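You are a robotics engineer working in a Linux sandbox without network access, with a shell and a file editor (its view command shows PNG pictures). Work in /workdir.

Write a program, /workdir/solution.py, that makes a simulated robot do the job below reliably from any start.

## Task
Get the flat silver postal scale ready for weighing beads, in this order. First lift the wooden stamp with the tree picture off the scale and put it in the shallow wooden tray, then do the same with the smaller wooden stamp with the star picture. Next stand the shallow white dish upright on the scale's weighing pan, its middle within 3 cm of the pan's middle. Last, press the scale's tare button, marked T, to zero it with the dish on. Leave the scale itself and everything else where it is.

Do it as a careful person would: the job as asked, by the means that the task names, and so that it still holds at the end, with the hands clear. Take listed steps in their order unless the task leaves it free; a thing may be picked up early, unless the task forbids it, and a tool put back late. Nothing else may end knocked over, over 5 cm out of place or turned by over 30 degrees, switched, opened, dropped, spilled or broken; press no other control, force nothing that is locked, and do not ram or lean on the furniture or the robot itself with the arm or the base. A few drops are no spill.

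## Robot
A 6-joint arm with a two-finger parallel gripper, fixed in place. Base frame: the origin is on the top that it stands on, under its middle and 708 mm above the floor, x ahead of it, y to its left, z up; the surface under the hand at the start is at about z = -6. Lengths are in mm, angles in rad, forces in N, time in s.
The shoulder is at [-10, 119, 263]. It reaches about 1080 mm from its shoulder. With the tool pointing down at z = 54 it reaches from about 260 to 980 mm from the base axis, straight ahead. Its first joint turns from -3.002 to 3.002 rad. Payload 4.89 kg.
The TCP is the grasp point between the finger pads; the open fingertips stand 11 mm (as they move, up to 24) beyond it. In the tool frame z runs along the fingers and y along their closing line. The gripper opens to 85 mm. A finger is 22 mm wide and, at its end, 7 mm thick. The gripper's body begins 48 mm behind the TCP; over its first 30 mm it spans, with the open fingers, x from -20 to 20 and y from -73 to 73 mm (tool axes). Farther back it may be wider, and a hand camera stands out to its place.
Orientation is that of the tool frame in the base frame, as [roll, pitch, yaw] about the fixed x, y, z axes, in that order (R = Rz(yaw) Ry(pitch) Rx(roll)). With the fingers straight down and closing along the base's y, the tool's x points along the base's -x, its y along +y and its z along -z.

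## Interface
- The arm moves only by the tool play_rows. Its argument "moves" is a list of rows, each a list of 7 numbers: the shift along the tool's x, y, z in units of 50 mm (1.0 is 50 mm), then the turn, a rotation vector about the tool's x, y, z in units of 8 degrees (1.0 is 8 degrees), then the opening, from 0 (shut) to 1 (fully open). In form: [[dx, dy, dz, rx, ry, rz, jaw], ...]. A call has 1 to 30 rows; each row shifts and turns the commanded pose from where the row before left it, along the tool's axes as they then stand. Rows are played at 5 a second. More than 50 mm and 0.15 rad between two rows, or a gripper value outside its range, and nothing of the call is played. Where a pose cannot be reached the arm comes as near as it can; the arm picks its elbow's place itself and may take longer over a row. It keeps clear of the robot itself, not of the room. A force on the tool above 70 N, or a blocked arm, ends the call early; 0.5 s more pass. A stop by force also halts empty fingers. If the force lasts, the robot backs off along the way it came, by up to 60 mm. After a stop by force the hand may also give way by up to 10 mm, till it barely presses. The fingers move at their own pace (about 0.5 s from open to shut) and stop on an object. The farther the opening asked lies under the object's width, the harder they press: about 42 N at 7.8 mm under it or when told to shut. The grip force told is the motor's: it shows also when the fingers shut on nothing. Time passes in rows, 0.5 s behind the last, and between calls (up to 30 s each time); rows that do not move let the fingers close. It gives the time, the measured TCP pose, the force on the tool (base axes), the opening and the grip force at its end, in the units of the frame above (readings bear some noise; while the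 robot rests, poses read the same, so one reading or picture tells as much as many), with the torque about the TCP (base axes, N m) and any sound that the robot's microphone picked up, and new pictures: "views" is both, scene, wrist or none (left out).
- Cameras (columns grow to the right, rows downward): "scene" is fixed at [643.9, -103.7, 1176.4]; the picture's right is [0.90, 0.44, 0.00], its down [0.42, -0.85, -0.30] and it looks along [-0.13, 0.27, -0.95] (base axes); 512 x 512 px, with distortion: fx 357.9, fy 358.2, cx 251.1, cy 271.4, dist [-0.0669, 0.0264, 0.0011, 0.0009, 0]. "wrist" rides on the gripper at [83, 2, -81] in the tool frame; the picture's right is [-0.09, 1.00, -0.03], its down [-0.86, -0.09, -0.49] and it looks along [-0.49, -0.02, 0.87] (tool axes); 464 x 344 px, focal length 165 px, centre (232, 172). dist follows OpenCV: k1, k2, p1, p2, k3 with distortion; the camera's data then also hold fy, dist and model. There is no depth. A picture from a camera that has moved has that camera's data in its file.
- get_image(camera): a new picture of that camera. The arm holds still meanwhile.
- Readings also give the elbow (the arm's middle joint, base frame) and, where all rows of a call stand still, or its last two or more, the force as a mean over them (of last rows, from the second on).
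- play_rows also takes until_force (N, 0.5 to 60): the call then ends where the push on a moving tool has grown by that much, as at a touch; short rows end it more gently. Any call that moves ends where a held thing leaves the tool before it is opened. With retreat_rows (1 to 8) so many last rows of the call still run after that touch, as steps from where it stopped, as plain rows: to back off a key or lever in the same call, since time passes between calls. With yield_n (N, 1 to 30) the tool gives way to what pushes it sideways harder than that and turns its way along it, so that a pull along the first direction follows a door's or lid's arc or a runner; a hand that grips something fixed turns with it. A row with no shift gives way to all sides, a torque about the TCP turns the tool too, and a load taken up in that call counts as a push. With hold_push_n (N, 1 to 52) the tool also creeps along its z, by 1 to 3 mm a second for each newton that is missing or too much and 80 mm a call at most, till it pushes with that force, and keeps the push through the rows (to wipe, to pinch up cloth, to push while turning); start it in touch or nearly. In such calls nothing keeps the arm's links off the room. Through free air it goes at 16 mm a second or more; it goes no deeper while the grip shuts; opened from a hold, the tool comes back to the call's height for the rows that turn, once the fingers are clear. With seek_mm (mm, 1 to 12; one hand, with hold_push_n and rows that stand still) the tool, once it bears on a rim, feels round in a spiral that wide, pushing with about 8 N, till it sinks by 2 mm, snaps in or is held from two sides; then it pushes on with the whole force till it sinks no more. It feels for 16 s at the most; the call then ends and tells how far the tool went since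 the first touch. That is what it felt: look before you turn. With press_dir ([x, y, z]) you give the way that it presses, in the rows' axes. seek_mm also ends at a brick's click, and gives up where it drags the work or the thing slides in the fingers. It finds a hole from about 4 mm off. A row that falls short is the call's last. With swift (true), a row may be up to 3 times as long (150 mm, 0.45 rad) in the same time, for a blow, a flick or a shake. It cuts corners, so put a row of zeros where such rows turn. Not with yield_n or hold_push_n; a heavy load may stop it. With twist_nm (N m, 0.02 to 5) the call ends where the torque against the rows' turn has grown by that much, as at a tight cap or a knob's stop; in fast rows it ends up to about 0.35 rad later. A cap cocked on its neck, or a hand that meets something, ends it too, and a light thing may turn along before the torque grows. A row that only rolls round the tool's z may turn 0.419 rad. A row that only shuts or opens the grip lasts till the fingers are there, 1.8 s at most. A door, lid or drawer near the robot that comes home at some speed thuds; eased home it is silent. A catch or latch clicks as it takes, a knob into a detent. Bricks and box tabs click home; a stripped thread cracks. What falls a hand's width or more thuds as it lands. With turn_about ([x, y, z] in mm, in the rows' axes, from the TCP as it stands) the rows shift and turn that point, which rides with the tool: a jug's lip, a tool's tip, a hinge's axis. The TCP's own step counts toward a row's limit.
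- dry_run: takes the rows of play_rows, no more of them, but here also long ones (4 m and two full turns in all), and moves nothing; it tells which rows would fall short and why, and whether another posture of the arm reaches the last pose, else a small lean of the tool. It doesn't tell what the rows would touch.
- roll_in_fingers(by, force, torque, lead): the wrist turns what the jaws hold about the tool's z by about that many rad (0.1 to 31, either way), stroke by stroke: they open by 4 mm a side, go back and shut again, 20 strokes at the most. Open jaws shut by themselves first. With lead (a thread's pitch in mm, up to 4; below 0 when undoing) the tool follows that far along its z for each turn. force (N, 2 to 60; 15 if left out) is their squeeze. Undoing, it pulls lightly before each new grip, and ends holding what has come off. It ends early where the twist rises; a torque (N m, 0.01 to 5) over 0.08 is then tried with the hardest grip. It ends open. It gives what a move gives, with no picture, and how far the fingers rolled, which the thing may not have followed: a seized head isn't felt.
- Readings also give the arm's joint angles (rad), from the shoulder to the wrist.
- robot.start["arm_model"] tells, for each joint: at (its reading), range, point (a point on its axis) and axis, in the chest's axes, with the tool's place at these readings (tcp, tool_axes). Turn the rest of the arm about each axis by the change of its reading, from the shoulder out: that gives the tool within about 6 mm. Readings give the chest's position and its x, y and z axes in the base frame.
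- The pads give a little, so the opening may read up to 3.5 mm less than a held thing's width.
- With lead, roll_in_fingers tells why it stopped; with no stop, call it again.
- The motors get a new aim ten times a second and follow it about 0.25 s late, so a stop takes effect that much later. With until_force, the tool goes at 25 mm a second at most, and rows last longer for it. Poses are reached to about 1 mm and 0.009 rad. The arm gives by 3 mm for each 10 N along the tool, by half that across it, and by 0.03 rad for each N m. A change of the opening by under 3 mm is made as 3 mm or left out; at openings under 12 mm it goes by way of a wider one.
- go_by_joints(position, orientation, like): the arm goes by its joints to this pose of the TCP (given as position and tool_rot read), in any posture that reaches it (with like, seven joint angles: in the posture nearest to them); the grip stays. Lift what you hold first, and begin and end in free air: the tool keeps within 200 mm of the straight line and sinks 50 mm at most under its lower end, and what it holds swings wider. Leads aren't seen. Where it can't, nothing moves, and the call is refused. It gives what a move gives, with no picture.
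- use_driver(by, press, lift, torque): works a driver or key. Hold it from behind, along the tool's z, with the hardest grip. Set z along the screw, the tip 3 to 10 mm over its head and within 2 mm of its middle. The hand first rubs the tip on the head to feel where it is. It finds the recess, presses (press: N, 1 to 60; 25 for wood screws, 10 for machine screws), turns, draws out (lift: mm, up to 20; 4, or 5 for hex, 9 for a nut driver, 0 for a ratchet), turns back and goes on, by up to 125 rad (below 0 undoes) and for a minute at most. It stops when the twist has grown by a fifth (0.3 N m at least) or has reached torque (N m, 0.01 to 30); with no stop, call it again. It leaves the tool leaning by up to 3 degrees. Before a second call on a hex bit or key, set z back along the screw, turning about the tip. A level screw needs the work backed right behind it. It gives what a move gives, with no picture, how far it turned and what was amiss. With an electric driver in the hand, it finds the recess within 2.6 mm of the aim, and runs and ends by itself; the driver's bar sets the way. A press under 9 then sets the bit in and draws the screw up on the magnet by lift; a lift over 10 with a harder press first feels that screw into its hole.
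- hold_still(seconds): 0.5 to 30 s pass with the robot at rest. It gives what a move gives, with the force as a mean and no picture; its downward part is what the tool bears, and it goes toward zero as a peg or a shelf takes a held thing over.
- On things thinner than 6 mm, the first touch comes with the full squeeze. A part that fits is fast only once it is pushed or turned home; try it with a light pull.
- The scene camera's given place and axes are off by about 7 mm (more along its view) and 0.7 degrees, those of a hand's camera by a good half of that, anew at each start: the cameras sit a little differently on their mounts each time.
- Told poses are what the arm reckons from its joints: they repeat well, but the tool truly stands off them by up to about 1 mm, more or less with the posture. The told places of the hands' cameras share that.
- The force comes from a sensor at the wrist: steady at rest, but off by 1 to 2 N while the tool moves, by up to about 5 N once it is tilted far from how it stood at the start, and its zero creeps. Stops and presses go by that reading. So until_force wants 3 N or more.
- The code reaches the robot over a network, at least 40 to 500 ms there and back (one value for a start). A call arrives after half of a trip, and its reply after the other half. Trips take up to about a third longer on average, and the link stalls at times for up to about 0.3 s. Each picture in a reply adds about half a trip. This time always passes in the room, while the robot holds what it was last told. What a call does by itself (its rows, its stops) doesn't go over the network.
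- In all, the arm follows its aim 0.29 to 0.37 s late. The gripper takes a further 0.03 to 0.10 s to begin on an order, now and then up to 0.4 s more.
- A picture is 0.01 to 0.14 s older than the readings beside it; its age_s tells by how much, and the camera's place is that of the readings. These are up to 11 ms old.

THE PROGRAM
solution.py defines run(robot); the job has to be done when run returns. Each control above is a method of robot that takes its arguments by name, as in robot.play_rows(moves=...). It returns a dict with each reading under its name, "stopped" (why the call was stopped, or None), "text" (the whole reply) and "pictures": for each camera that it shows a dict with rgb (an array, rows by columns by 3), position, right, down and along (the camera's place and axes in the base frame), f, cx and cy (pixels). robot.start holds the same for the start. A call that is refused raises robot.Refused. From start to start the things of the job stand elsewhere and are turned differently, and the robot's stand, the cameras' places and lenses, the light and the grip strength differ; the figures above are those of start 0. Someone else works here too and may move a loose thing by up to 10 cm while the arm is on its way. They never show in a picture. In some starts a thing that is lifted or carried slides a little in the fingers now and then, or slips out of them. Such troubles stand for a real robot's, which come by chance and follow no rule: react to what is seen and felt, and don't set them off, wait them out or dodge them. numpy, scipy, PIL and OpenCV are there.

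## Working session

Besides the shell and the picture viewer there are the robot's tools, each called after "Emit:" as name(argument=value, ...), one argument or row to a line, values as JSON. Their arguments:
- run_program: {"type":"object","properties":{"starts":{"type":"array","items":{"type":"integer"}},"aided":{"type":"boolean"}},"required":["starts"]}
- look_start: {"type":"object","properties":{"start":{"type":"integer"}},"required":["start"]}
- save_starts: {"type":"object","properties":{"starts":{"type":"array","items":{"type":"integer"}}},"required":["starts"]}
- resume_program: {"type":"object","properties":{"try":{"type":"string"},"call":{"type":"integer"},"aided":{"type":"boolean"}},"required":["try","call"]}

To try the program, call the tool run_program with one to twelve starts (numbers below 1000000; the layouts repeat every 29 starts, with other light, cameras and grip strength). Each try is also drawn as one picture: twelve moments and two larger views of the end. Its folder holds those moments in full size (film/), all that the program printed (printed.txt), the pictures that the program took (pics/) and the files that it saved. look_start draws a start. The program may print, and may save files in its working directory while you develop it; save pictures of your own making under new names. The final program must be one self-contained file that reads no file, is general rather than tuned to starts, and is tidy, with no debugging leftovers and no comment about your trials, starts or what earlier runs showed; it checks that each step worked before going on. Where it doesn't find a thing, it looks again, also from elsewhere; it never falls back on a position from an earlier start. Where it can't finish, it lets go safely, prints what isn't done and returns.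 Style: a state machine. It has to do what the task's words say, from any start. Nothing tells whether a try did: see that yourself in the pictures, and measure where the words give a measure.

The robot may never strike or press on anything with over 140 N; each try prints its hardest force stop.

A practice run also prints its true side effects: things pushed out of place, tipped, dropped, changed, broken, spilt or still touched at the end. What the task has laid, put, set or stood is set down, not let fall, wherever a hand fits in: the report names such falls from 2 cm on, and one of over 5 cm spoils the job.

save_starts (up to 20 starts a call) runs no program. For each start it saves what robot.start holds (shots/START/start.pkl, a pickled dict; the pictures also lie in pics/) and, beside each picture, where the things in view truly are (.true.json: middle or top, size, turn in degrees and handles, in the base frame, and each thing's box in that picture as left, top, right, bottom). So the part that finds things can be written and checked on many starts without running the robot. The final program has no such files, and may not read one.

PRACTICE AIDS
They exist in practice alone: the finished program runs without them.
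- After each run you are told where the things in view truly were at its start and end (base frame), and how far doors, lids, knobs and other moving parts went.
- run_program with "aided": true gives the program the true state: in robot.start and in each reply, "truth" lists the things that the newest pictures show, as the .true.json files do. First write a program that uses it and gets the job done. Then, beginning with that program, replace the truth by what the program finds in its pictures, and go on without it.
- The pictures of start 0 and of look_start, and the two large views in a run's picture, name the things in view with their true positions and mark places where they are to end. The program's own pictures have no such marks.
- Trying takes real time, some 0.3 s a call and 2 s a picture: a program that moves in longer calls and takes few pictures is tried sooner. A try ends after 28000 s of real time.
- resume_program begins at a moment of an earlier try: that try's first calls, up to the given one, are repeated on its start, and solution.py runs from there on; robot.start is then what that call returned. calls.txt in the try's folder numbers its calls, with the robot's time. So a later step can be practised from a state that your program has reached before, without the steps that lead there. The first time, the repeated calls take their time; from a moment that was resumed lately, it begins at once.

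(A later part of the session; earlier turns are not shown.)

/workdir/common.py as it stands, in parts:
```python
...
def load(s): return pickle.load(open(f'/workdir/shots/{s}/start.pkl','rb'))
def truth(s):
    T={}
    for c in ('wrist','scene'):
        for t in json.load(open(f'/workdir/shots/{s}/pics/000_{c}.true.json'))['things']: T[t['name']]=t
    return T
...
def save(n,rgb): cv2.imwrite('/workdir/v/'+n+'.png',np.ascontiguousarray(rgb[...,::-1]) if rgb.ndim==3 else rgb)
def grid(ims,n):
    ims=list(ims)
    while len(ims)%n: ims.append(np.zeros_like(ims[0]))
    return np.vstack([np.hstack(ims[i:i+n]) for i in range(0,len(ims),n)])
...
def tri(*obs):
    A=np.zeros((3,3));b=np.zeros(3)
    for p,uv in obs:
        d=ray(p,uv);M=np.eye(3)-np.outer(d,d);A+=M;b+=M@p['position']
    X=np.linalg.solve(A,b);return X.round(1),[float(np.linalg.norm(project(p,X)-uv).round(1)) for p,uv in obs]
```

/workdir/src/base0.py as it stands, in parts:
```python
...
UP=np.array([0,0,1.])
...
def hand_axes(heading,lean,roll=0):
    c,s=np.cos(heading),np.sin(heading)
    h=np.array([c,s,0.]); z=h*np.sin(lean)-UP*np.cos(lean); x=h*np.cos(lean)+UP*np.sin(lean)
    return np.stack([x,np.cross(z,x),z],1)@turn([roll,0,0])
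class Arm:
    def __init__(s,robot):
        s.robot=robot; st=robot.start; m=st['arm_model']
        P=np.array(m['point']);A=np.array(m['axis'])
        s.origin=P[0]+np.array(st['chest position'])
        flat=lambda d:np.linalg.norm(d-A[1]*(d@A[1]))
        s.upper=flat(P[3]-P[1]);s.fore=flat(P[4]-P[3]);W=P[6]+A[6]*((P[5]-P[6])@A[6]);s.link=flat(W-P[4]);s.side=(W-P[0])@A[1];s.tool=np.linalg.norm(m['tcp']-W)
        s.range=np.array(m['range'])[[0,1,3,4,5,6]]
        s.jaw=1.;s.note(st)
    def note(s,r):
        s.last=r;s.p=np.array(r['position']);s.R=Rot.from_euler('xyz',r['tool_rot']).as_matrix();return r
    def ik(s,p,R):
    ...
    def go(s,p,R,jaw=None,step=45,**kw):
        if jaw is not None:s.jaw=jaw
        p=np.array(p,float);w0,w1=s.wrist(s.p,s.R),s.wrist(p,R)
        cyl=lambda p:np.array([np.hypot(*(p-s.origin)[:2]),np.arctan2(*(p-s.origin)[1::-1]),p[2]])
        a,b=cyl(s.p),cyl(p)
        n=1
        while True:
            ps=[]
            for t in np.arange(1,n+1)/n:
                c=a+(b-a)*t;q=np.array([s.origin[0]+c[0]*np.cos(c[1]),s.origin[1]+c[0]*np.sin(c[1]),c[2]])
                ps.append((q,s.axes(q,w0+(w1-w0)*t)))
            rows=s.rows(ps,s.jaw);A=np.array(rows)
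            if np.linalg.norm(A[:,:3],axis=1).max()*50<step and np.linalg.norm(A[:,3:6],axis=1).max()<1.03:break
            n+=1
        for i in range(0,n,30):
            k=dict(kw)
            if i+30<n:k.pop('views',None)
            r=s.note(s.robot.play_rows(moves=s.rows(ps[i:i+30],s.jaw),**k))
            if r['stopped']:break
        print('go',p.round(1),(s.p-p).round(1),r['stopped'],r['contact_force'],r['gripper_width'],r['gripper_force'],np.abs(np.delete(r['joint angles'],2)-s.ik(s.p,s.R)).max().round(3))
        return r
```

View /workdir/v/a.png

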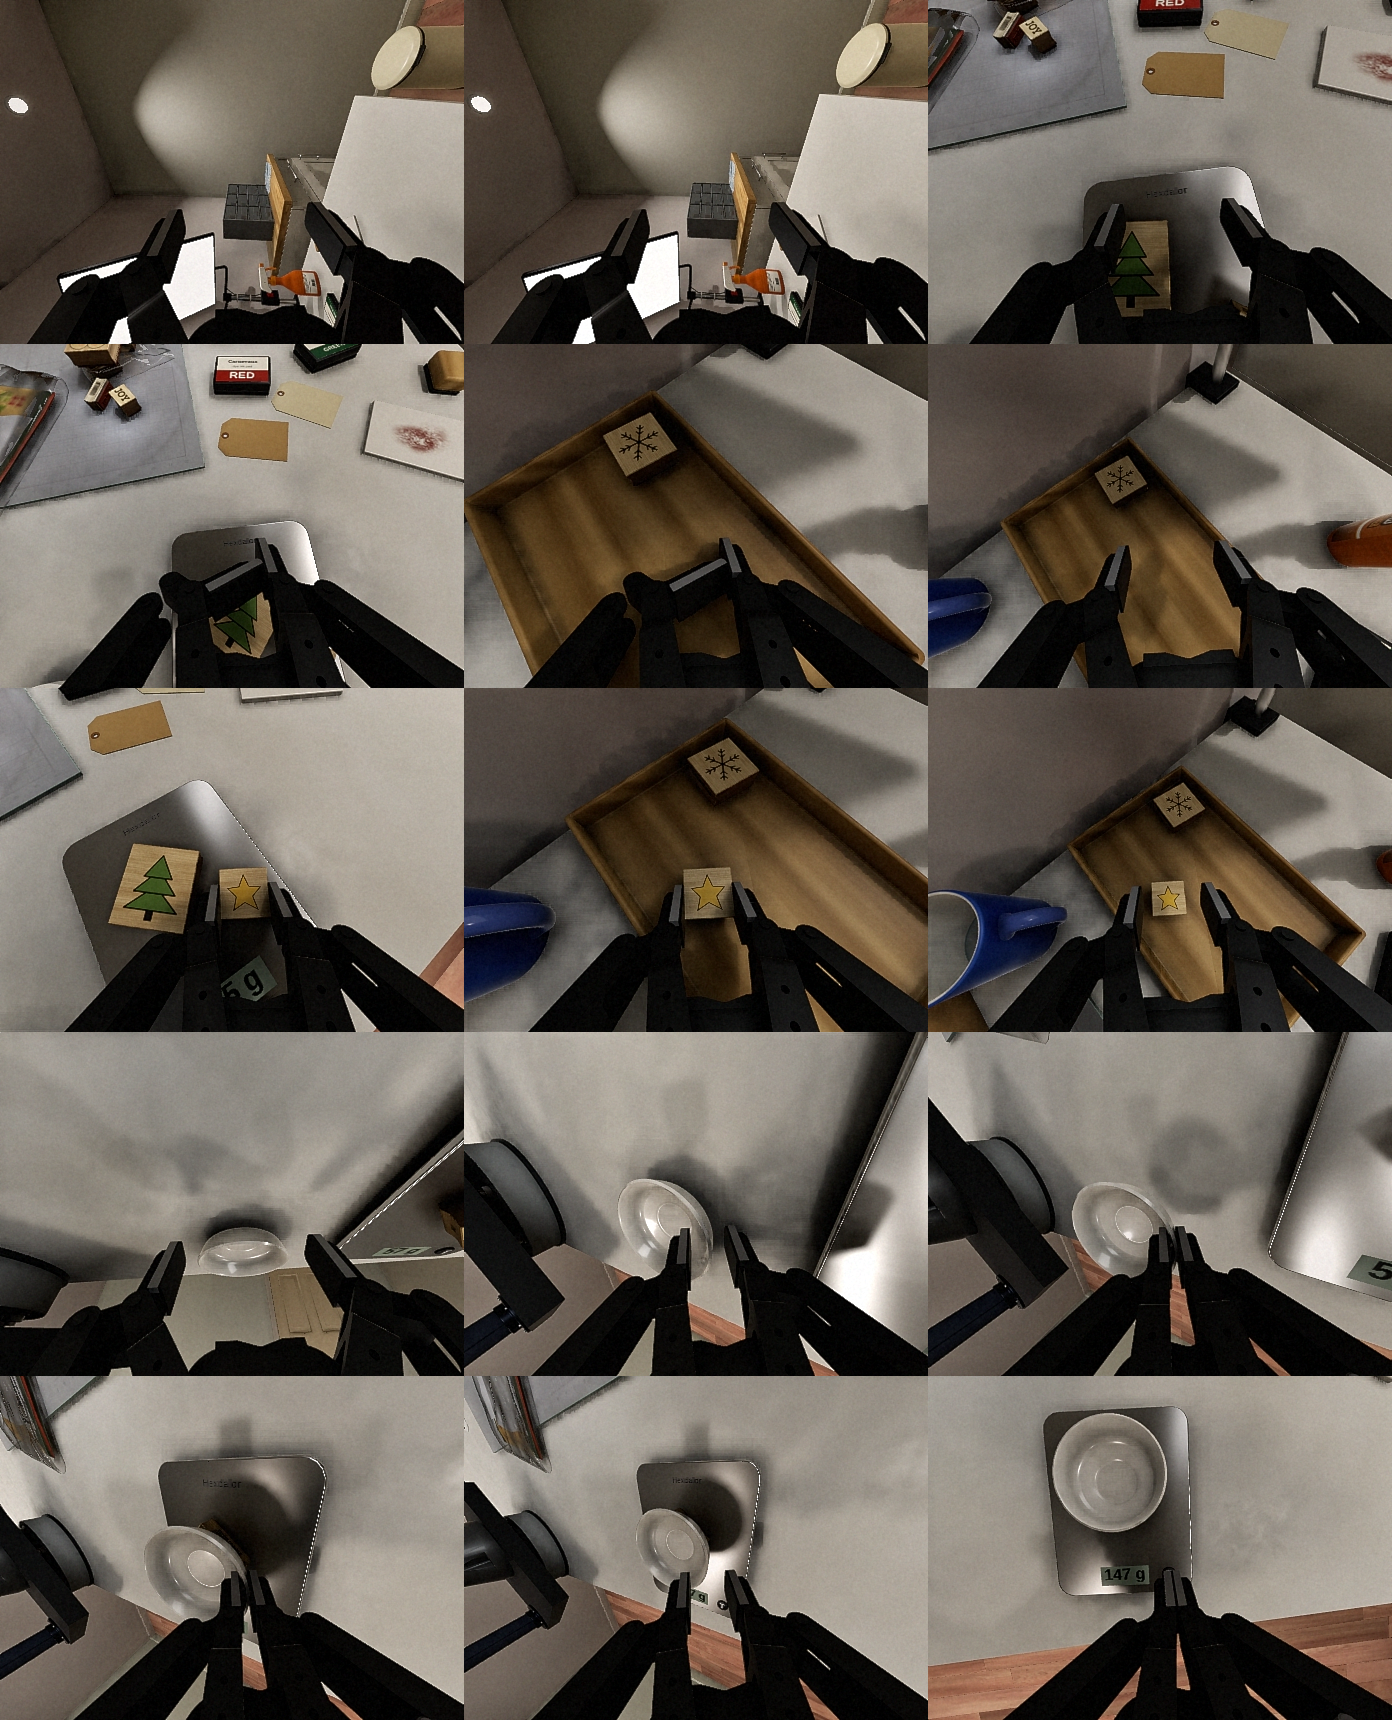

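```bash
cd /workdir; python3 -c "
from common import *
L=pickle.load(open('runs/005_start3/log.pkl','rb'));w=L[0]['pictures']['wrist'];print(w['position'],L[0]['text'],L[0]['taken'])
a,b=[load(s)['pictures']['scene'] for s in (3,32)]
for q in [(988,452),(976,513)]:
  for p in [(213,233),(215,310)]:
    print(p,q,tri((w,p),(b,(np.array(q)-[768,0])/1.5)))
print(tri((w,(213,233)),(a,(563/1.5,190/1.5))),tri((w,(213,233)),(a,(595/1.5,192/1.5))))
"; tail -16 runs/005_start3/calls.txt | tr '\n' ';'
cat > src/ex3.py <<'E'
def run(robot):
    a=Arm(robot);a.jaw=0;log=[];print(a.p)
    def snap():
        r=robot.get_image(camera='wrist');log.append(r)
    def dz(d,n,**k):
        r=robot.play_rows(moves=[[*map(float,a.R.T@UP*d/n/50),0,0,0,0]]*n,**k);print(r['t'],r['position'],r['contact_force'],r.get('heard'),r['stopped'])
    snap();robot.hold_still(seconds=1);snap();robot.hold_still(seconds=3);snap()
    dz(-50,3);dz(-14,14,until_force=6);dz(58,2);snap();robot.hold_still(seconds=1);snap();robot.hold_still(seconds=3);snap()
    pickle.dump(log,open('log.pkl','wb'))
E
cat src/base0.py src/ex3.py > solution.py
```

```text
[ 352.1 -449.   270.8] taken 
(213, 233) (988, 452) (array([ 818.6, -195.2,  312.6]), [83.3, 85.4])
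(215, 310) (988, 452) (array([837. , -91.6, 311.1]), [51.8, 44.4])
(213, 233) (976, 513) (array([ 839.7, -149.2,  330. ]), [98.6, 107.9])
(215, 310) (976, 513) (array([871.6, -35.5, 318.3]), [66.3, 61.0])
(array([ 758.1, -207.2,  395.8]), [97.6, 117.3]) (array([ 791.3, -211.9,  392.8]), [84.0, 109.5])
64 90.2 s play_rows;65 90.4 s get_image;66 91.5 s play_rows;67 93.4 s play_rows;68 93.5 s get_image;69 94.9 s play_rows;70 97.8 s play_rows;71 98.0 s get_image;72 99.1 s play_rows;73 99.3 s get_image;74 100.4 s play_rows;75 100.6 s get_image;76 101.7 s play_rows;77 101.9 s get_image;78 103.2 s play_rows;79 103.4 s get_image;
```

Emit:
resume_program(
  try="runs/005_start3",
  call=79,
  aided=true,
)

```text
start 3: the program ran to its end; ended at 122 s after 13 calls; force stops 0; side effects: stamp tree was dragged, not carried; picture: runs/006_start3/film.png
truly, at the start (base frame, mm): tree stamp middle [536.0, -258.0, 22.0], turned -49.0 degrees; wooden stamp tray top [977.0, 56.0, 0.0], turned -134.0 degrees; star stamp middle [490.0, -359.0, 22.0], turned -76.0 degrees; bead dish middle [301.0, -227.0, 9.0], turned -24.0 degrees; postal scale pan top [490.0, -299.0, 11.0], turned -45.0 degrees; postal scale tare button middle [457.0, -403.0, 12.0], slid to -0.0 (shut 0.0, open 2.0); postal scale middle [478.0, -311.0, 2.0], turned -45.0 degrees
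truly, at the end (base frame, mm): wooden stamp tray top [977.0, 56.0, 0.0], turned -134.0 degrees; star stamp middle [960.0, 92.0, 11.0], turned -81.0 degrees; bead dish middle [493.0, -302.0, 47.0], turned -25.0 degrees; postal scale pan top [490.0, -299.0, 11.0], turned -45.0 degrees; postal scale tare button middle [457.0, -403.0, 12.0], slid to -0.0 (shut 0.0, open 2.0); postal scale middle [478.0, -311.0, 2.0], turned -45.0 degrees; brown chipboard tag middle [675.0, -173.0, -5.0], turned -59.0 degrees; ink mixing tile middle [813.0, -364.0, -3.0], turned -73.0 degrees; cream chipboard tag middle [783.0, -199.0, -5.0], turned -78.0 degrees; red ink pad lid middle [760.0, -88.0, 8.0], turned -55.0 degrees; red ink pad middle [760.0, -88.0, 1.0], turned -55.0 degrees; joy stamp middle [602.0, 16.0, 11.0], turned -102.0 degrees
truly, parts that move: postal scale tare button slides from 0 (shut) to 2 (open) mm: -0 at the start, -0 to 1.9 on the way, -0 at the end; small spray bottle trigger turns from 0 (shut) to 20 (open) degrees: -0 at the start, -0 to -0 on the way, -0 at the end; mailing box right flap turns from 0 (shut) to 106 (open) degrees: 106 at the start, 106 to 106 on the way, 106 at the end
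[ 458.1 -401.    97.1]
111.0 [458.4, -401.9, 47.2] [-0.5, 0.4, -0.1] None None
114.7 [459.0, -401.2, 37.6] [-0.6, 1.5, 2.5] click stopped in row 14: the force on the tool changed by as much as was asked; the commanded pose now lies on the row's line, as far along as the tool got
115.9 [458.7, -400.9, 94.5] [-1.1, 0.8, -0.4] None None
```

```bash
cd /workdir; python3 -c "
from common import *
L=pickle.load(open('runs/005_start3/log.pkl','rb'))[-6:]+pickle.load(open('runs/006_start3/log.pkl','rb'))
A=grid([r['pictures']['wrist']['rgb'][140:270,130:290] for r in L],6)
L=pickle.load(open('runs/005_start3/log.pkl','rb'));w=L[0]['pictures']['wrist']['rgb']
B=cv2.resize(np.rot90((255*(w[184:,20:340]/255)**.6).astype(np.uint8),0),None,fx=3,fy=3)
save('a',np.vstack([A,B]))
"
```

```text
(no output)
```

View /workdir/v/a.png

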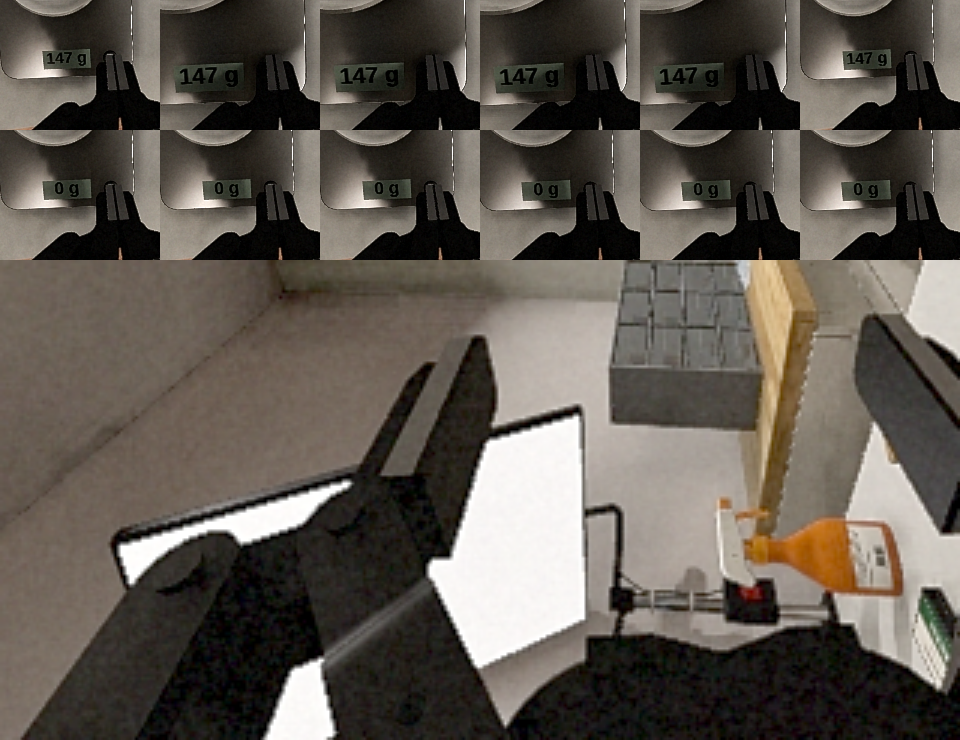

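```bash
cd /workdir; cat > src/ex4.py <<'E'
def run(robot):
    a=Arm(robot);T={t['name']:t for t in robot.start['truth'] if 'top' in t};rad=np.radians
    log=[]
    tray=np.array(T['wooden stamp tray']['top'])
    az=lambda c:np.arctan2(c[1],c[0]-60);U=lambda h:np.array([np.cos(h),np.sin(h),0])
    O=np.array([60,0,0.])
    for da,r,h in ((0,450,0),(-.55,650,.9)):
        p=O+U(az(tray)+da)*r+UP*250;R=hand_axes(az(tray)+h+np.pi,rad(-50))
        a.go(p,R);log.append(robot.get_image(camera='wrist'))
    pickle.dump(log,open('log.pkl','wb'))
E
cat src/base0.py src/ex4.py > solution.py
```

```text
(no output)
```

Emit:
run_program(
  starts=[3],
  aided=true,
)

```text
start 3: the program ran to its end; ended at 8 s after 4 calls; force stops 0; side effects: none; picture: runs/007_start3/film.png
truly, at the start (base frame, mm): tree stamp middle [536.0, -258.0, 22.0], turned -49.0 degrees; wooden stamp tray top [977.0, 56.0, 0.0], turned -134.0 degrees; star stamp middle [490.0, -359.0, 22.0], turned -76.0 degrees; bead dish middle [301.0, -227.0, 9.0], turned -24.0 degrees; postal scale pan top [490.0, -299.0, 11.0], turned -45.0 degrees; postal scale tare button middle [457.0, -403.0, 12.0], slid to -0.0 (shut 0.0, open 2.0); postal scale middle [478.0, -311.0, 2.0], turned -45.0 degrees
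truly, at the end (base frame, mm): tree stamp middle [536.0, -258.0, 22.0], turned -49.0 degrees; wooden stamp tray top [977.0, 56.0, 0.0], turned -134.0 degrees; bead dish middle [301.0, -227.0, 9.0], turned -24.0 degrees; postal scale pan top [490.0, -299.0, 11.0], turned -45.0 degrees; brown chipboard tag middle [675.0, -173.0, -5.0], turned -59.0 degrees; postal scale middle [478.0, -311.0, 2.0], turned -45.0 degrees; cream chipboard tag middle [783.0, -199.0, -5.0], turned -78.0 degrees; ink mixing tile middle [813.0, -364.0, -3.0], turned -73.0 degrees; red ink pad lid middle [760.0, -88.0, 8.0], turned -55.0 degrees; red ink pad middle [760.0, -88.0, 1.0], turned -55.0 degrees; green ink pad lid middle [898.0, -167.0, 8.0], turned -27.0 degrees; green ink pad middle [898.0, -167.0, 1.0], turned -27.0 degrees; felt wiping block middle [951.0, -349.0, 6.0], turned 28.0 degrees; joy stamp middle [602.0, 16.0, 11.0], turned -102.0 degrees; small spray bottle trigger middle [1046.0, -231.0, 161.0], turned to -0.0 degrees (shut 0.0, open 20.0); humbug stamp middle [588.0, 64.0, 8.0], turned -152.0 degrees
truly, parts that move: postal scale tare button slides from 0 (shut) to 2 (open) mm: -0 at the start, -0 to -0 on the way, -0 at the end; small spray bottle trigger turns from 0 (shut) to 20 (open) degrees: -0 at the start, -0 to -0 on the way, -0 at the end
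go [509.2  27.4 250. ] [-0.4  0.7  0.4] None [-0.8, 0.0, -0.4] 85.3 0.0 0.002
go [ 633.8 -305.3  250. ] [ 0.7 -0.4 -1.3] None [-1.6, 1.5, -1.1] 85.3 0.1 0.004
```

```bash
cd /workdir; python3 -c "
from common import *
L=pickle.load(open(sorted(glob.glob('runs/*/log.pkl'))[-1],'rb'))
save('a',grid([cv2.resize((255*(r['pictures']['wrist']['rgb']/255)**.6).astype(np.uint8),None,fx=1.5,fy=1.5) for r in L],2))
"
```

```text
(no output)
```

View /workdir/v/a.png

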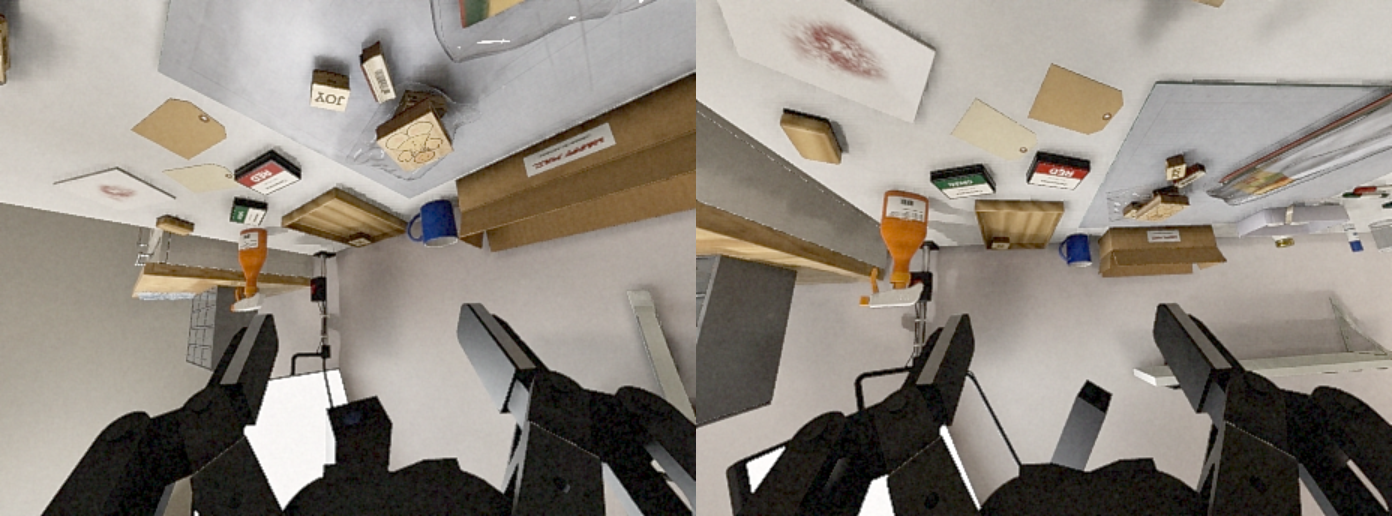

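```bash
cd /workdir; python3 -c "
from common import *
L=pickle.load(open(sorted(glob.glob('runs/*/log.pkl'))[-1],'rb'));a,b=[r['pictures']['wrist'] for r in L]
for p,q in [((375,396),(1112,393)),((375,396),(1089,380)),((329,406),(1089,380)),((329,406),(1079,403)),((392,418),(1108,413)),((632,291),(1135,375))]:
    print(tri((a,np.array(p)/1.5),(b,(np.array(q)-[696,0])/1.5)))
"
```

```text
(array([769.8,  66.4, 354.7]), [8.1, 6.2])
(array([814.8,  74.3, 352.5]), [0.3, 0.3])
(array([778.4,   6.5, 343.7]), [3.9, 3.2])
(array([802.1,   3.8, 365.4]), [4.1, 3.5])
(array([793.3,  90.9, 393.5]), [9.8, 7.4])
(array([762.6, 380. , 307. ]), [52.3, 25.6])
```

```bash
cd /workdir; cat > src/p0_head.py <<'E'
"""Get a postal scale ready for weighing beads.

A state machine moves the tree stamp and then the star stamp from the scale into the
wooden tray, stands the white dish on the pan and presses the tare button.
Lengths are in mm, angles in rad and forces in N, all in the robot's base frame.
"""
from dataclasses import dataclass, replace
from enum import Enum, auto

import cv2
import numpy as np
from numpy import pi, radians
from scipy import ndimage
from scipy.optimize import least_squares
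from scipy.spatial.transform import Rotation

E
cat > src/p1_geom.py <<'E'
# --------------------------------------------------------------------------- geometry

UP = np.array([0.0, 0.0, 1.0])


def level(angle):
    """The level unit vector(s) in a compass direction."""
    return np.stack([np.cos(angle), np.sin(angle), np.zeros(np.shape(angle))], -1)


def bearing(v):
    return np.arctan2(v[..., 1], v[..., 0])


def span(v):
    """The length of a vector as seen from above."""
    return np.hypot(v[..., 0], v[..., 1])


def at_height(p, z):
    return np.array([p[0], p[1], z], float)


def wrap(angle, period=2 * pi):
    return (angle + period / 2) % period - period / 2


def unit(v):
    return v / np.maximum(np.linalg.norm(v, axis=-1, keepdims=True), 1e-9)


def dot(a, b):
    return np.sum(a * b, -1)


def hand_axes(heading, lean, roll=0.0):
    """Tool axes: camera side towards heading, fingers leant that way, rolled about x."""
    x = level(heading) * np.cos(lean) + UP * np.sin(lean)
    z = level(heading) * np.sin(lean) - UP * np.cos(lean)
    return np.stack([x, np.cross(z, x), z], -1) @ Rotation.from_euler("x", roll).as_matrix()


@dataclass(frozen=True, eq=False)
class Pose:
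    """A pose of the TCP."""
    p: np.ndarray
    heading: float
    lean: float = 0.0
    roll: float = 0.0

    @property
    def axes(self):
        return hand_axes(self.heading, self.lean, self.roll)

    def shifted(self, by):
        return replace(self, p=self.p + by)

    @staticmethod
    def bringing(tool_point, place, heading, lean=0.0, roll=0.0):
        """The pose that brings a point of the tool to a place."""
        return Pose(place - hand_axes(heading, lean, roll) @ tool_point, heading, lean, roll)

    @staticmethod
    def read(reply):
        axes = Rotation.from_euler("xyz", reply["tool_rot"]).as_matrix()
        return Pose(np.array(reply["position"], float), bearing(axes[:, 0]),
                    np.arcsin(axes[2, 0]), np.arctan2(-axes[2, 1], -axes[2, 2]))


@dataclass(frozen=True, eq=False)
class Box:
    """An upright box: the middle of its top, the direction of its length, and its size."""
    top: np.ndarray
    yaw: float
    length: float
    width: float
    height: float

    @property
    def foot(self):
        return self.top - UP * self.height

    def quarter_turned(self, n):
        """The same box, described from another of its sides."""
        length, width = (self.width, self.length) if n % 2 else (self.length, self.width)
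        return replace(self, yaw=self.yaw + n * pi / 2, length=length, width=width)

    def facing(self, heading):
        return self.quarter_turned(round((heading - self.yaw) / (pi / 2)))

    def outline(self, count):
        """So many points along each side of the top, counter-clockwise."""
        a, b = level(self.yaw) * self.length / 2, level(self.yaw + pi / 2) * self.width / 2
        t = np.linspace(-1, 1, count, endpoint=False)[:, None]
        return self.top + np.vstack([a + t * b, b - t * a, -a - t * b, -b + t * a])

    def beside(self, points):
        """How far points lie outside the box as seen from above; negative inside."""
        d = points - self.top
        c, s = np.cos(self.yaw), np.sin(self.yaw)
        a = np.abs(d[..., 0] * c + d[..., 1] * s) - self.length / 2
        b = np.abs(d[..., 1] * c - d[..., 0] * s) - self.width / 2
        return np.where((a > 0) & (b > 0), np.hypot(a, b), np.maximum(a, b))

    def over(self, points):
        """Room above the top. Heights are known better than places, so it counts triple."""
        return 3 * (points[..., 2] - self.top[..., 2])

    def clearance(self, points):
        return np.maximum(self.beside(points), self.over(points)).min(-1)


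E
cat > src/p2_arm.py <<'E'
# --------------------------------------------------------------------------- the robot

FULL_OPENING = 85.0
PAD_HALF_WIDTH = 11.0
MOUNTING_PLATE = Box(np.array([-5.0, -42.0, 102.0]), 0.0, 275.0, 345.0, 45.0)


def tip_reach(opening):
    """How far the fingertips stand beyond the TCP; they swing on 57.5 mm links."""
    return np.sqrt(57.5 ** 2 - (opening / 2 - 5.5) ** 2) - 33.0


def low_tip(opening):
    """The tool point between the fingertip corners that are lowest when the hand leans."""
    return np.array([-PAD_HALF_WIDTH, 0.0, tip_reach(opening)])


def finger_points(opening):
    """Tool points on the outer edges of both fingers and their knuckles."""
    edge = [(11, 7 + back / 6, back) for back in np.linspace(0, 36, 7)]
    edge += [(4, 7, 0), (11, 0, 0), (11, 0, 15), (19.5, 2, 39), (19.5, 12, 39), (13.5, 27, 45)]
    return np.array([(sx * x, sy * (opening / 2 + y), tip_reach(opening) - back)
                     for x, y, back in edge for sx in (-1, 1) for sy in (-1, 1)])


def body_points():
    """Tool points around the gripper's body, the hand camera and the wrist."""
    ring = level(np.linspace(0, 2 * pi, 12, endpoint=False))
    links = [(x, y, z) for x in (-20, 20) for y in (-70, -35, 0, 35, 70) for z in (-50, -90)]
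    camera = [ring * 28 + (83, 0, z) for z in (-70, -110)]
    return np.vstack([links, *camera] + [ring * 50 - UP * back for back in range(110, 300, 35)])


class Arm:
    """Plays smooth moves between poses and keeps track of the commanded pose."""

    def __init__(self, robot):
        self.robot = robot
        model = robot.start["arm_model"]
        point, axis = np.array(model["point"]), np.array(model["axis"])
        wrist = point[6] + axis[6] * dot(point[5] - point[6], axis[6])
        links = np.diff([point[1], point[3], point[4], wrist], axis=0)
        self.upper, self.fore, self.knuckle = np.linalg.norm(np.cross(links, axis[1]), axis=1)
        self.sideways = dot(wrist - point[0], axis[1])
        self.hand = np.linalg.norm(model["tcp"] - wrist)
        self.shoulder = point[0] + robot.start["chest position"]
        self.limits = np.delete(model["range"], 2, axis=0)
        self.reply = robot.start
        self.aim = self.pose
        self.jaw = FULL_OPENING

    @property
    def pose(self):
        return Pose.read(self.reply)

    @property
    def opening(self):
        return self.reply["gripper_width"]

    def radius(self, p):
        return span(p - self.shoulder)

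    def outward(self, p):
        return level(bearing(p - self.shoulder))

    def straight_heading(self, p, roll=0.0):
        """The heading in line with the arm. The last joint's end stops lie to either side."""
        offset = (self.sideways + self.hand * np.sin(roll)) / self.radius(p)
        return bearing(p - self.shoulder) - np.arcsin(np.clip(offset, -1, 1))

    def twist(self, pose):
        """The heading as counted from the straight one, 0 to 2 pi."""
        return (pose.heading - self.straight_heading(pose.p, pose.roll)) % (2 * pi)

    def slack(self, p, axes):
        """How much reach is left at these poses; negative where the joints can't get there."""
        x, z = axes[..., 0], axes[..., 2]
        wrist = p - self.hand * z - self.shoulder
        swing = bearing(wrist) - np.arcsin(np.minimum(self.sideways / span(wrist), 1))
        ahead, left = level(swing), level(swing + pi / 2)
        knuckle = unit(np.cross(z, left))
        end = wrist - self.knuckle * knuckle
        out, high = dot(end, ahead), end[..., 2]
        bend = np.arccos(np.clip((out ** 2 + high ** 2 - self.upper ** 2 - self.fore ** 2)
                                 / (2 * self.upper * self.fore), -1, 1))
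        stoop = np.arctan2(out, high) - np.arctan2(self.fore * np.sin(bend),
                                                   self.upper + self.fore * np.cos(bend))
        joints = np.stack([swing, stoop, np.maximum(bend, 0.2),
                           np.arctan2(knuckle[..., 2], dot(knuckle, ahead)) + stoop + bend,
                           np.arccos(dot(z, left)),
                           np.arctan2(dot(x, np.cross(knuckle, z)), -dot(x, knuckle))], -1)
        free = (joints > self.limits[:, 0] + 0.04) & (joints < self.limits[:, 1] - 0.04)
        free = free.all(-1) & (span(wrist) > self.sideways + 60)
        return np.where(free, self.upper + self.fore - 3 - np.hypot(out, high), -100.0)

    def reaches(self, *poses):
        return all(self.slack(pose.p, pose.axes) >= 0 for pose in poses)

    def between(self, a, b, t):
        """A pose on the way from a to b that avoids the base and the last joint's stops."""
        p = a.p + t * (b.p - a.p)
        p += self.outward(p) * max(0, min(self.radius(a.p), self.radius(b.p)) - self.radius(p))
        roll = a.roll + t * (b.roll - a.roll)
        twist = self.twist(a) + t * (self.twist(b) - self.twist(a))
        return Pose(p, self.straight_heading(p, roll) + twist, a.lean + t * (b.lean - a.lean), roll)

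    def rows(self, poses):
        return np.array([[*a.axes.T @ (b.p - a.p) / 50,
                          *Rotation.from_matrix(a.axes.T @ b.axes).as_rotvec() / radians(8),
                          self.jaw / FULL_OPENING] for a, b in zip([self.aim, *poses], poses)])

    def play(self, poses, **options):
        """Play one row for each pose. False if the robot stopped or fell short."""
        for first in range(0, len(poses), 30):
            part = poses[first:first + 30]
            self.reply = self.robot.play_rows(moves=self.rows(part).tolist(), **options)
            self.aim, actual = part[-1], self.pose
            missed = np.linalg.norm(actual.p - self.aim.p)
            if Rotation.from_matrix(actual.axes.T @ self.aim.axes).magnitude() > 0.025:
                self.aim = actual
            elif self.reply["stopped"] or missed > 2.5:
                self.aim = replace(self.aim, p=actual.p)
            if self.reply["stopped"] or missed > 8:
                return False
        return True

    def move(self, goal, opening=None, step=45.0):
        """Go to a pose, easing in and out, by at most step mm a row."""
        if opening is not None:
            self.jaw = min(opening, FULL_OPENING)
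        count = int(np.linalg.norm(goal.p - self.aim.p) / step) + 2
        while True:
            pace = np.minimum(np.minimum(np.arange(count), np.arange(count)[::-1]) + 0.5, 2.5)
            poses = [self.between(self.aim, goal, t) for t in np.cumsum(pace) / pace.sum()]
            shift, turn = np.linalg.norm(self.rows(poses)[:, :6].reshape(-1, 2, 3), axis=2).max(0)
            if shift * 50 <= step and turn <= 1.0:
                return self.play(poses + [goal])
            count += 1

    def touch(self, by, force):
        """Shift slowly until the tool meets something. True if it did."""
        count = int(np.linalg.norm(by) / 2.5) + 1
        poses = [self.aim.shifted(by * (i + 1) / count) for i in range(count)]
        return not self.play(poses, until_force=force)

    def grip(self, opening):
        self.jaw = min(opening, FULL_OPENING)
        self.play([self.aim] * 2)

    def wait(self, seconds):
        self.reply = self.robot.hold_still(seconds=seconds)


E
cat > src/p4_plan.py <<'E'
# --------------------------------------------------------------------------- planning

STAMP_LEAN = radians(42)  # reaches the tray and keeps the wrist under what hangs above it
TIP_LIFT = 3.5            # of the fingertips over what a stamp stands on
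DEEP_BITE, SHORT_BITE = 17.0, 10.0
RELEASE_GAP = 7.0
DISH_ROLL = radians(24)   # the flare of the dish's wall


@dataclass(frozen=True, eq=False)
class Hold:
    """How a stamp sits in the leaning hand: its box, with the TCP as origin and heading 0."""
    box: Box

    @staticmethod
    def planned(stamp, bite):
        """The stamp taken across its width, the fingertips so far in from its near end."""
        foot = hand_axes(0.0, STAMP_LEAN) @ low_tip(stamp.width) - UP * TIP_LIFT
        foot[0] += max(stamp.length / 2 - bite, 0)
        return Hold(replace(stamp, top=foot + UP * stamp.height, yaw=0.0))

    @staticmethod
    def seen(stamp, pose):
        top = Rotation.from_euler("z", -pose.heading).apply(stamp.top - pose.p)
        return Hold(replace(stamp.facing(pose.heading), top=top, yaw=0.0))

    def pose(self, foot, heading):
        """The hand's pose when the stamp stands at foot."""
        return Pose(self.carry(np.zeros(3), foot, heading), heading, STAMP_LEAN)

    def carry(self, points, foot, heading):
        """Where points that ride with the hand are when the stamp stands at foot."""
        d = points - self.box.foot
        return (foot + d[..., :1] * level(heading) + d[..., 1:2] * level(heading + pi / 2)
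                + d[..., 2:] * UP)

    def low_points(self, gap):
        """The stamp's base, and the low parts of the fingers when opened by gap."""
        fingers = finger_points(self.box.width + gap) @ hand_axes(0.0, STAMP_LEAN).T
        return np.vstack([self.box.outline(10) - UP * self.box.height,
                          fingers[fingers[:, 2] < self.box.top[2] + 10]])


def stamp_grasps(arm, stamp, bite, obstacles):
    """Ways to take a stamp, best first, as (hold, pose, opening)."""
    ways = []
    for side in map(stamp.quarter_turned, range(4)):
        hold = Hold.planned(side, bite)
        pose = hold.pose(side.foot, side.yaw)
        if not arm.reaches(pose, pose.shifted(UP * 50)):
            continue
        for gap in (16, 8):
            opening = min(side.width + gap, FULL_OPENING)
            points = pose.p + np.vstack([finger_points(opening), body_points()]) @ pose.axes.T
            room = min([6.0] + [box.clearance(points) for box in obstacles])
            merit = 4 * room + gap / 2 - 2 * abs(arm.twist(pose) - 1) - side.width / 4
            ways.append((merit, hold, pose, opening))
    return [way[1:] for way in sorted(ways, key=lambda way: -way[0])]


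def plan_tray(arm, tray, obstacles, holds):
    """Find where to set stamps down in the tray, one after the other, with the most room.

    Gives the least clearance, and the foot and heading of the first stamp.
    """
    random = np.random.default_rng(0)
    inside = tray_inside(tray)
    floor = inside.foot[2]
    body = body_points() @ hand_axes(0.0, STAMP_LEAN).T

    def stand(spots):
        foot = np.insert(spots[:, None, :2], 2, floor, axis=2)
        return foot, arm.straight_heading(foot) + spots[:, 2:]

    def room_alone(hold, spots):
        foot, heading = stand(spots)
        slack = arm.slack(hold.carry(np.zeros(3), foot, heading),
                          hand_axes(heading, STAMP_LEAN))[:, 0]
        points = hold.carry(hold.low_points(RELEASE_GAP), foot, heading)
        room = np.maximum(-inside.beside(points), inside.over(points)).min(-1)
        for box in obstacles:
            room = np.minimum(room, box.clearance(points))
            if box.top[2] > floor + 40:
                room = np.minimum(room, box.clearance(hold.carry(body, foot, heading)))
        return np.minimum(room, np.where(slack < 1, slack - 30, 6 + slack))

    def room_together(plans):
        rooms = [room_alone(hold, plans[:, i]) for i, hold in enumerate(holds)]
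        if len(holds) > 1:
            foot, heading = stand(plans[:, 0])
            first = replace(holds[0].box, top=foot + UP * holds[0].box.height, yaw=heading)
            rooms.append(first.clearance(
                holds[1].carry(holds[1].low_points(RELEASE_GAP), *stand(plans[:, 1]))))
        return np.minimum(rooms, 20)

    def scatter(hold):
        a, b, twist = random.uniform((-0.45, -0.45, 0.18), (0.45, 0.45, 1.2), (3000, 3)).T
        places = (inside.top + np.outer(a * inside.length, level(inside.yaw))
                  + np.outer(b * inside.width, level(inside.yaw + pi / 2)))
        spots = np.column_stack([places[:, :2], twist])
        room = np.minimum(room_alone(hold, spots), 15)
        return random.choice(spots[np.argsort(-room, kind="stable")[:150]], 1500)

    plans = np.stack([scatter(hold) for hold in holds], 1)
    for spread in (8, 6, 4, 3, 2, 1.5, 1, 0):
        rooms = room_together(plans)
        merit = rooms.min(0) + 0.05 * rooms.mean(0) - np.abs(plans[..., 2] - 0.3).sum(1)
        order = np.argsort(-merit)[:40]
        best, room = plans[order], rooms.min(0)[order[0]]
        noise = random.normal(size=(12, *best.shape)) * spread * (1, 1, 0.02)
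        plans = np.vstack([best, *(best + noise)])
        plans[..., 2] = np.clip(plans[..., 2], 0.18, 1.2)
    foot, heading = stand(best[:1, 0])
    return room, foot[0, 0], heading[0, 0]


def dish_pinch(dish, side, roll):
    """The pose that takes the dish's wall between the pads, on that side of the dish."""
    depth = 0.52 * dish.height
    rim = dish.rim(side)
    tips = rim - level(side) * (3.5 + depth * np.tan(DISH_ROLL)) - UP * depth
    return Pose.bringing(UP * tip_reach(6), tips, side + np.sign(roll) * pi / 2, 0.0, roll)


def dish_pinches(arm, dish, obstacles):
    """Poses to take the dish by its wall, best first."""
    hand = np.vstack([finger_points(30), body_points()])
    ways = []
    for side in np.arange(0, 2 * pi, pi / 12):
        for roll in (DISH_ROLL, -DISH_ROLL):
            pose = dish_pinch(dish, side, roll)
            above = pose.shifted(-50 * pose.axes[:, 2])
            if arm.reaches(pose, above):
                points = np.vstack([p + hand @ pose.axes.T for p in (pose.p, above.p)])
                room = min([40.0] + [box.clearance(points) for box in obstacles])
                wrist = arm.radius(pose.p - arm.hand * pose.axes[:, 2])
                ways.append((room - abs(wrist - 550) / 10 - 3 * abs(arm.twist(pose) - pi), pose))
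    return [pose for _, pose in sorted(ways, key=lambda way: -way[0])]


E
cat > src/p3_stub.py <<'E'
def tray_inside(tray):
    wall = 0.027 * tray.length
    return replace(tray, length=tray.length - 2 * wall, width=tray.width - 2 * wall, height=0.77 * tray.height)
E
cat > t_plan.py <<'E'
from common import *
import time,types
exec(''.join(open(f'src/{n}.py').read() for n in('p0_head','p1_geom','p2_arm','p3_stub','p4_plan')))
for s in range(29):
    T=truth(s);arm=Arm(types.SimpleNamespace(start=load(s)));t=T['wooden stamp tray'];k=t['size'][0]/262;y=radians(t['yaw']);c=np.array(t['top'])
    tray=Box(c+UP*20*k,y,277*k,185*k,26*k)
    sn=Box(c+level(y)*-91.8*k+level(y+pi/2)*46.9*k+UP*22*k,y-.12,47*k,47*k,22*k)
    o=[];t0=time.time()
    for bite in (DEEP_BITE,SHORT_BITE):
      for n in (0,1):
        H=[Hold.planned(Box(c,0,59*k,53*k,22*k).quarter_turned(n),bite),Hold.planned(Box(c,0,35*k,35*k,22*k),bite)]
        r,f,h=plan_tray(arm,tray,[sn],H);o.append((round(float(r),1),int(np.degrees(h-arm.straight_heading(f)))))
    print(s,int(arm.radius(c)),o,round((time.time()-t0)/4,1))
E
python3 t_plan.py
```

```text
0 1049 [(20.0, 17), (20.0, 17), (20.0, 17), (20.0, 17)] 0.1
1 1057 [(20.0, 17), (20.0, 11), (20.0, 16), (20.0, 13)] 0.1
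2 1049 [(20.0, 15), (20.0, 14), (20.0, 13), (20.0, 17)] 0.1
3 918 [(20.0, 17), (20.0, 17), (20.0, 17), (20.0, 17)] 0.1
4 1022 [(20.0, 17), (20.0, 17), (20.0, 17), (20.0, 17)] 0.1
5 961 [(20.0, 17), (20.0, 17), (20.0, 17), (20.0, 17)] 0.1
6 979 [(20.0, 17), (20.0, 17), (20.0, 17), (20.0, 17)] 0.1
7 1136 [(2.9, 14), (2.2, 23), (4.5, 10), (3.7, 11)] 0.1
8 976 [(20.0, 17), (20.0, 17), (20.0, 17), (20.0, 17)] 0.1
9 991 [(20.0, 17), (20.0, 17), (20.0, 17), (20.0, 17)] 0.1
10 1100 [(14.4, 12), (14.4, 16), (14.4, 14), (14.4, 15)] 0.1
11 1064 [(19.1, 10), (19.5, 11), (20.0, 17), (20.0, 13)] 0.1
12 1068 [(19.9, 19), (18.7, 23), (20.0, 18), (19.8, 17)] 0.1
13 1056 [(20.0, 17), (20.0, 14), (20.0, 17), (20.0, 16)] 0.1
14 967 [(20.0, 17), (20.0, 17), (20.0, 18), (20.0, 17)] 0.1
15 1095 [(13.3, 17), (13.3, 17), (13.3, 11), (13.3, 17)] 0.1
16 1076 [(16.2, 16), (16.7, 10), (17.7, 13), (17.7, 12)] 0.1
17 968 [(20.0, 17), (20.0, 17), (20.0, 17), (20.0, 17)] 0.1
18 1126 [(-0.3, 17), (-0.2, 48), (2.8, 21), (1.7, 15)] 0.1
19 1124 [(8.3, 21), (8.7, 17), (9.2, 13), (8.8, 12)] 0.1
20 996 [(20.0, 17), (20.0, 17), (20.0, 17), (20.0, 17)] 0.1
21 1015 [(20.0, 17), (20.0, 17), (20.0, 17), (20.0, 17)] 0.1
22 1119 [(9.6, 12), (9.6, 10), (10.2, 10), (9.4, 11)] 0.1
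23 1133 [(0.5, 11), (-0.0, 13), (3.6, 12), (2.7, 13)] 0.1
24 1051 [(20.0, 17), (20.0, 17), (20.0, 17), (20.0, 17)] 0.1
25 1012 [(20.0, 17), (20.0, 17), (20.0, 17), (20.0, 17)] 0.1
26 1055 [(20.0, 17), (20.0, 17), (20.0, 17), (20.0, 17)] 0.1
27 1008 [(20.0, 17), (20.0, 17), (20.0, 17), (20.0, 17)] 0.1
28 1007 [(20.0, 17), (20.0, 17), (20.0, 17), (20.0, 17)] 0.1
```

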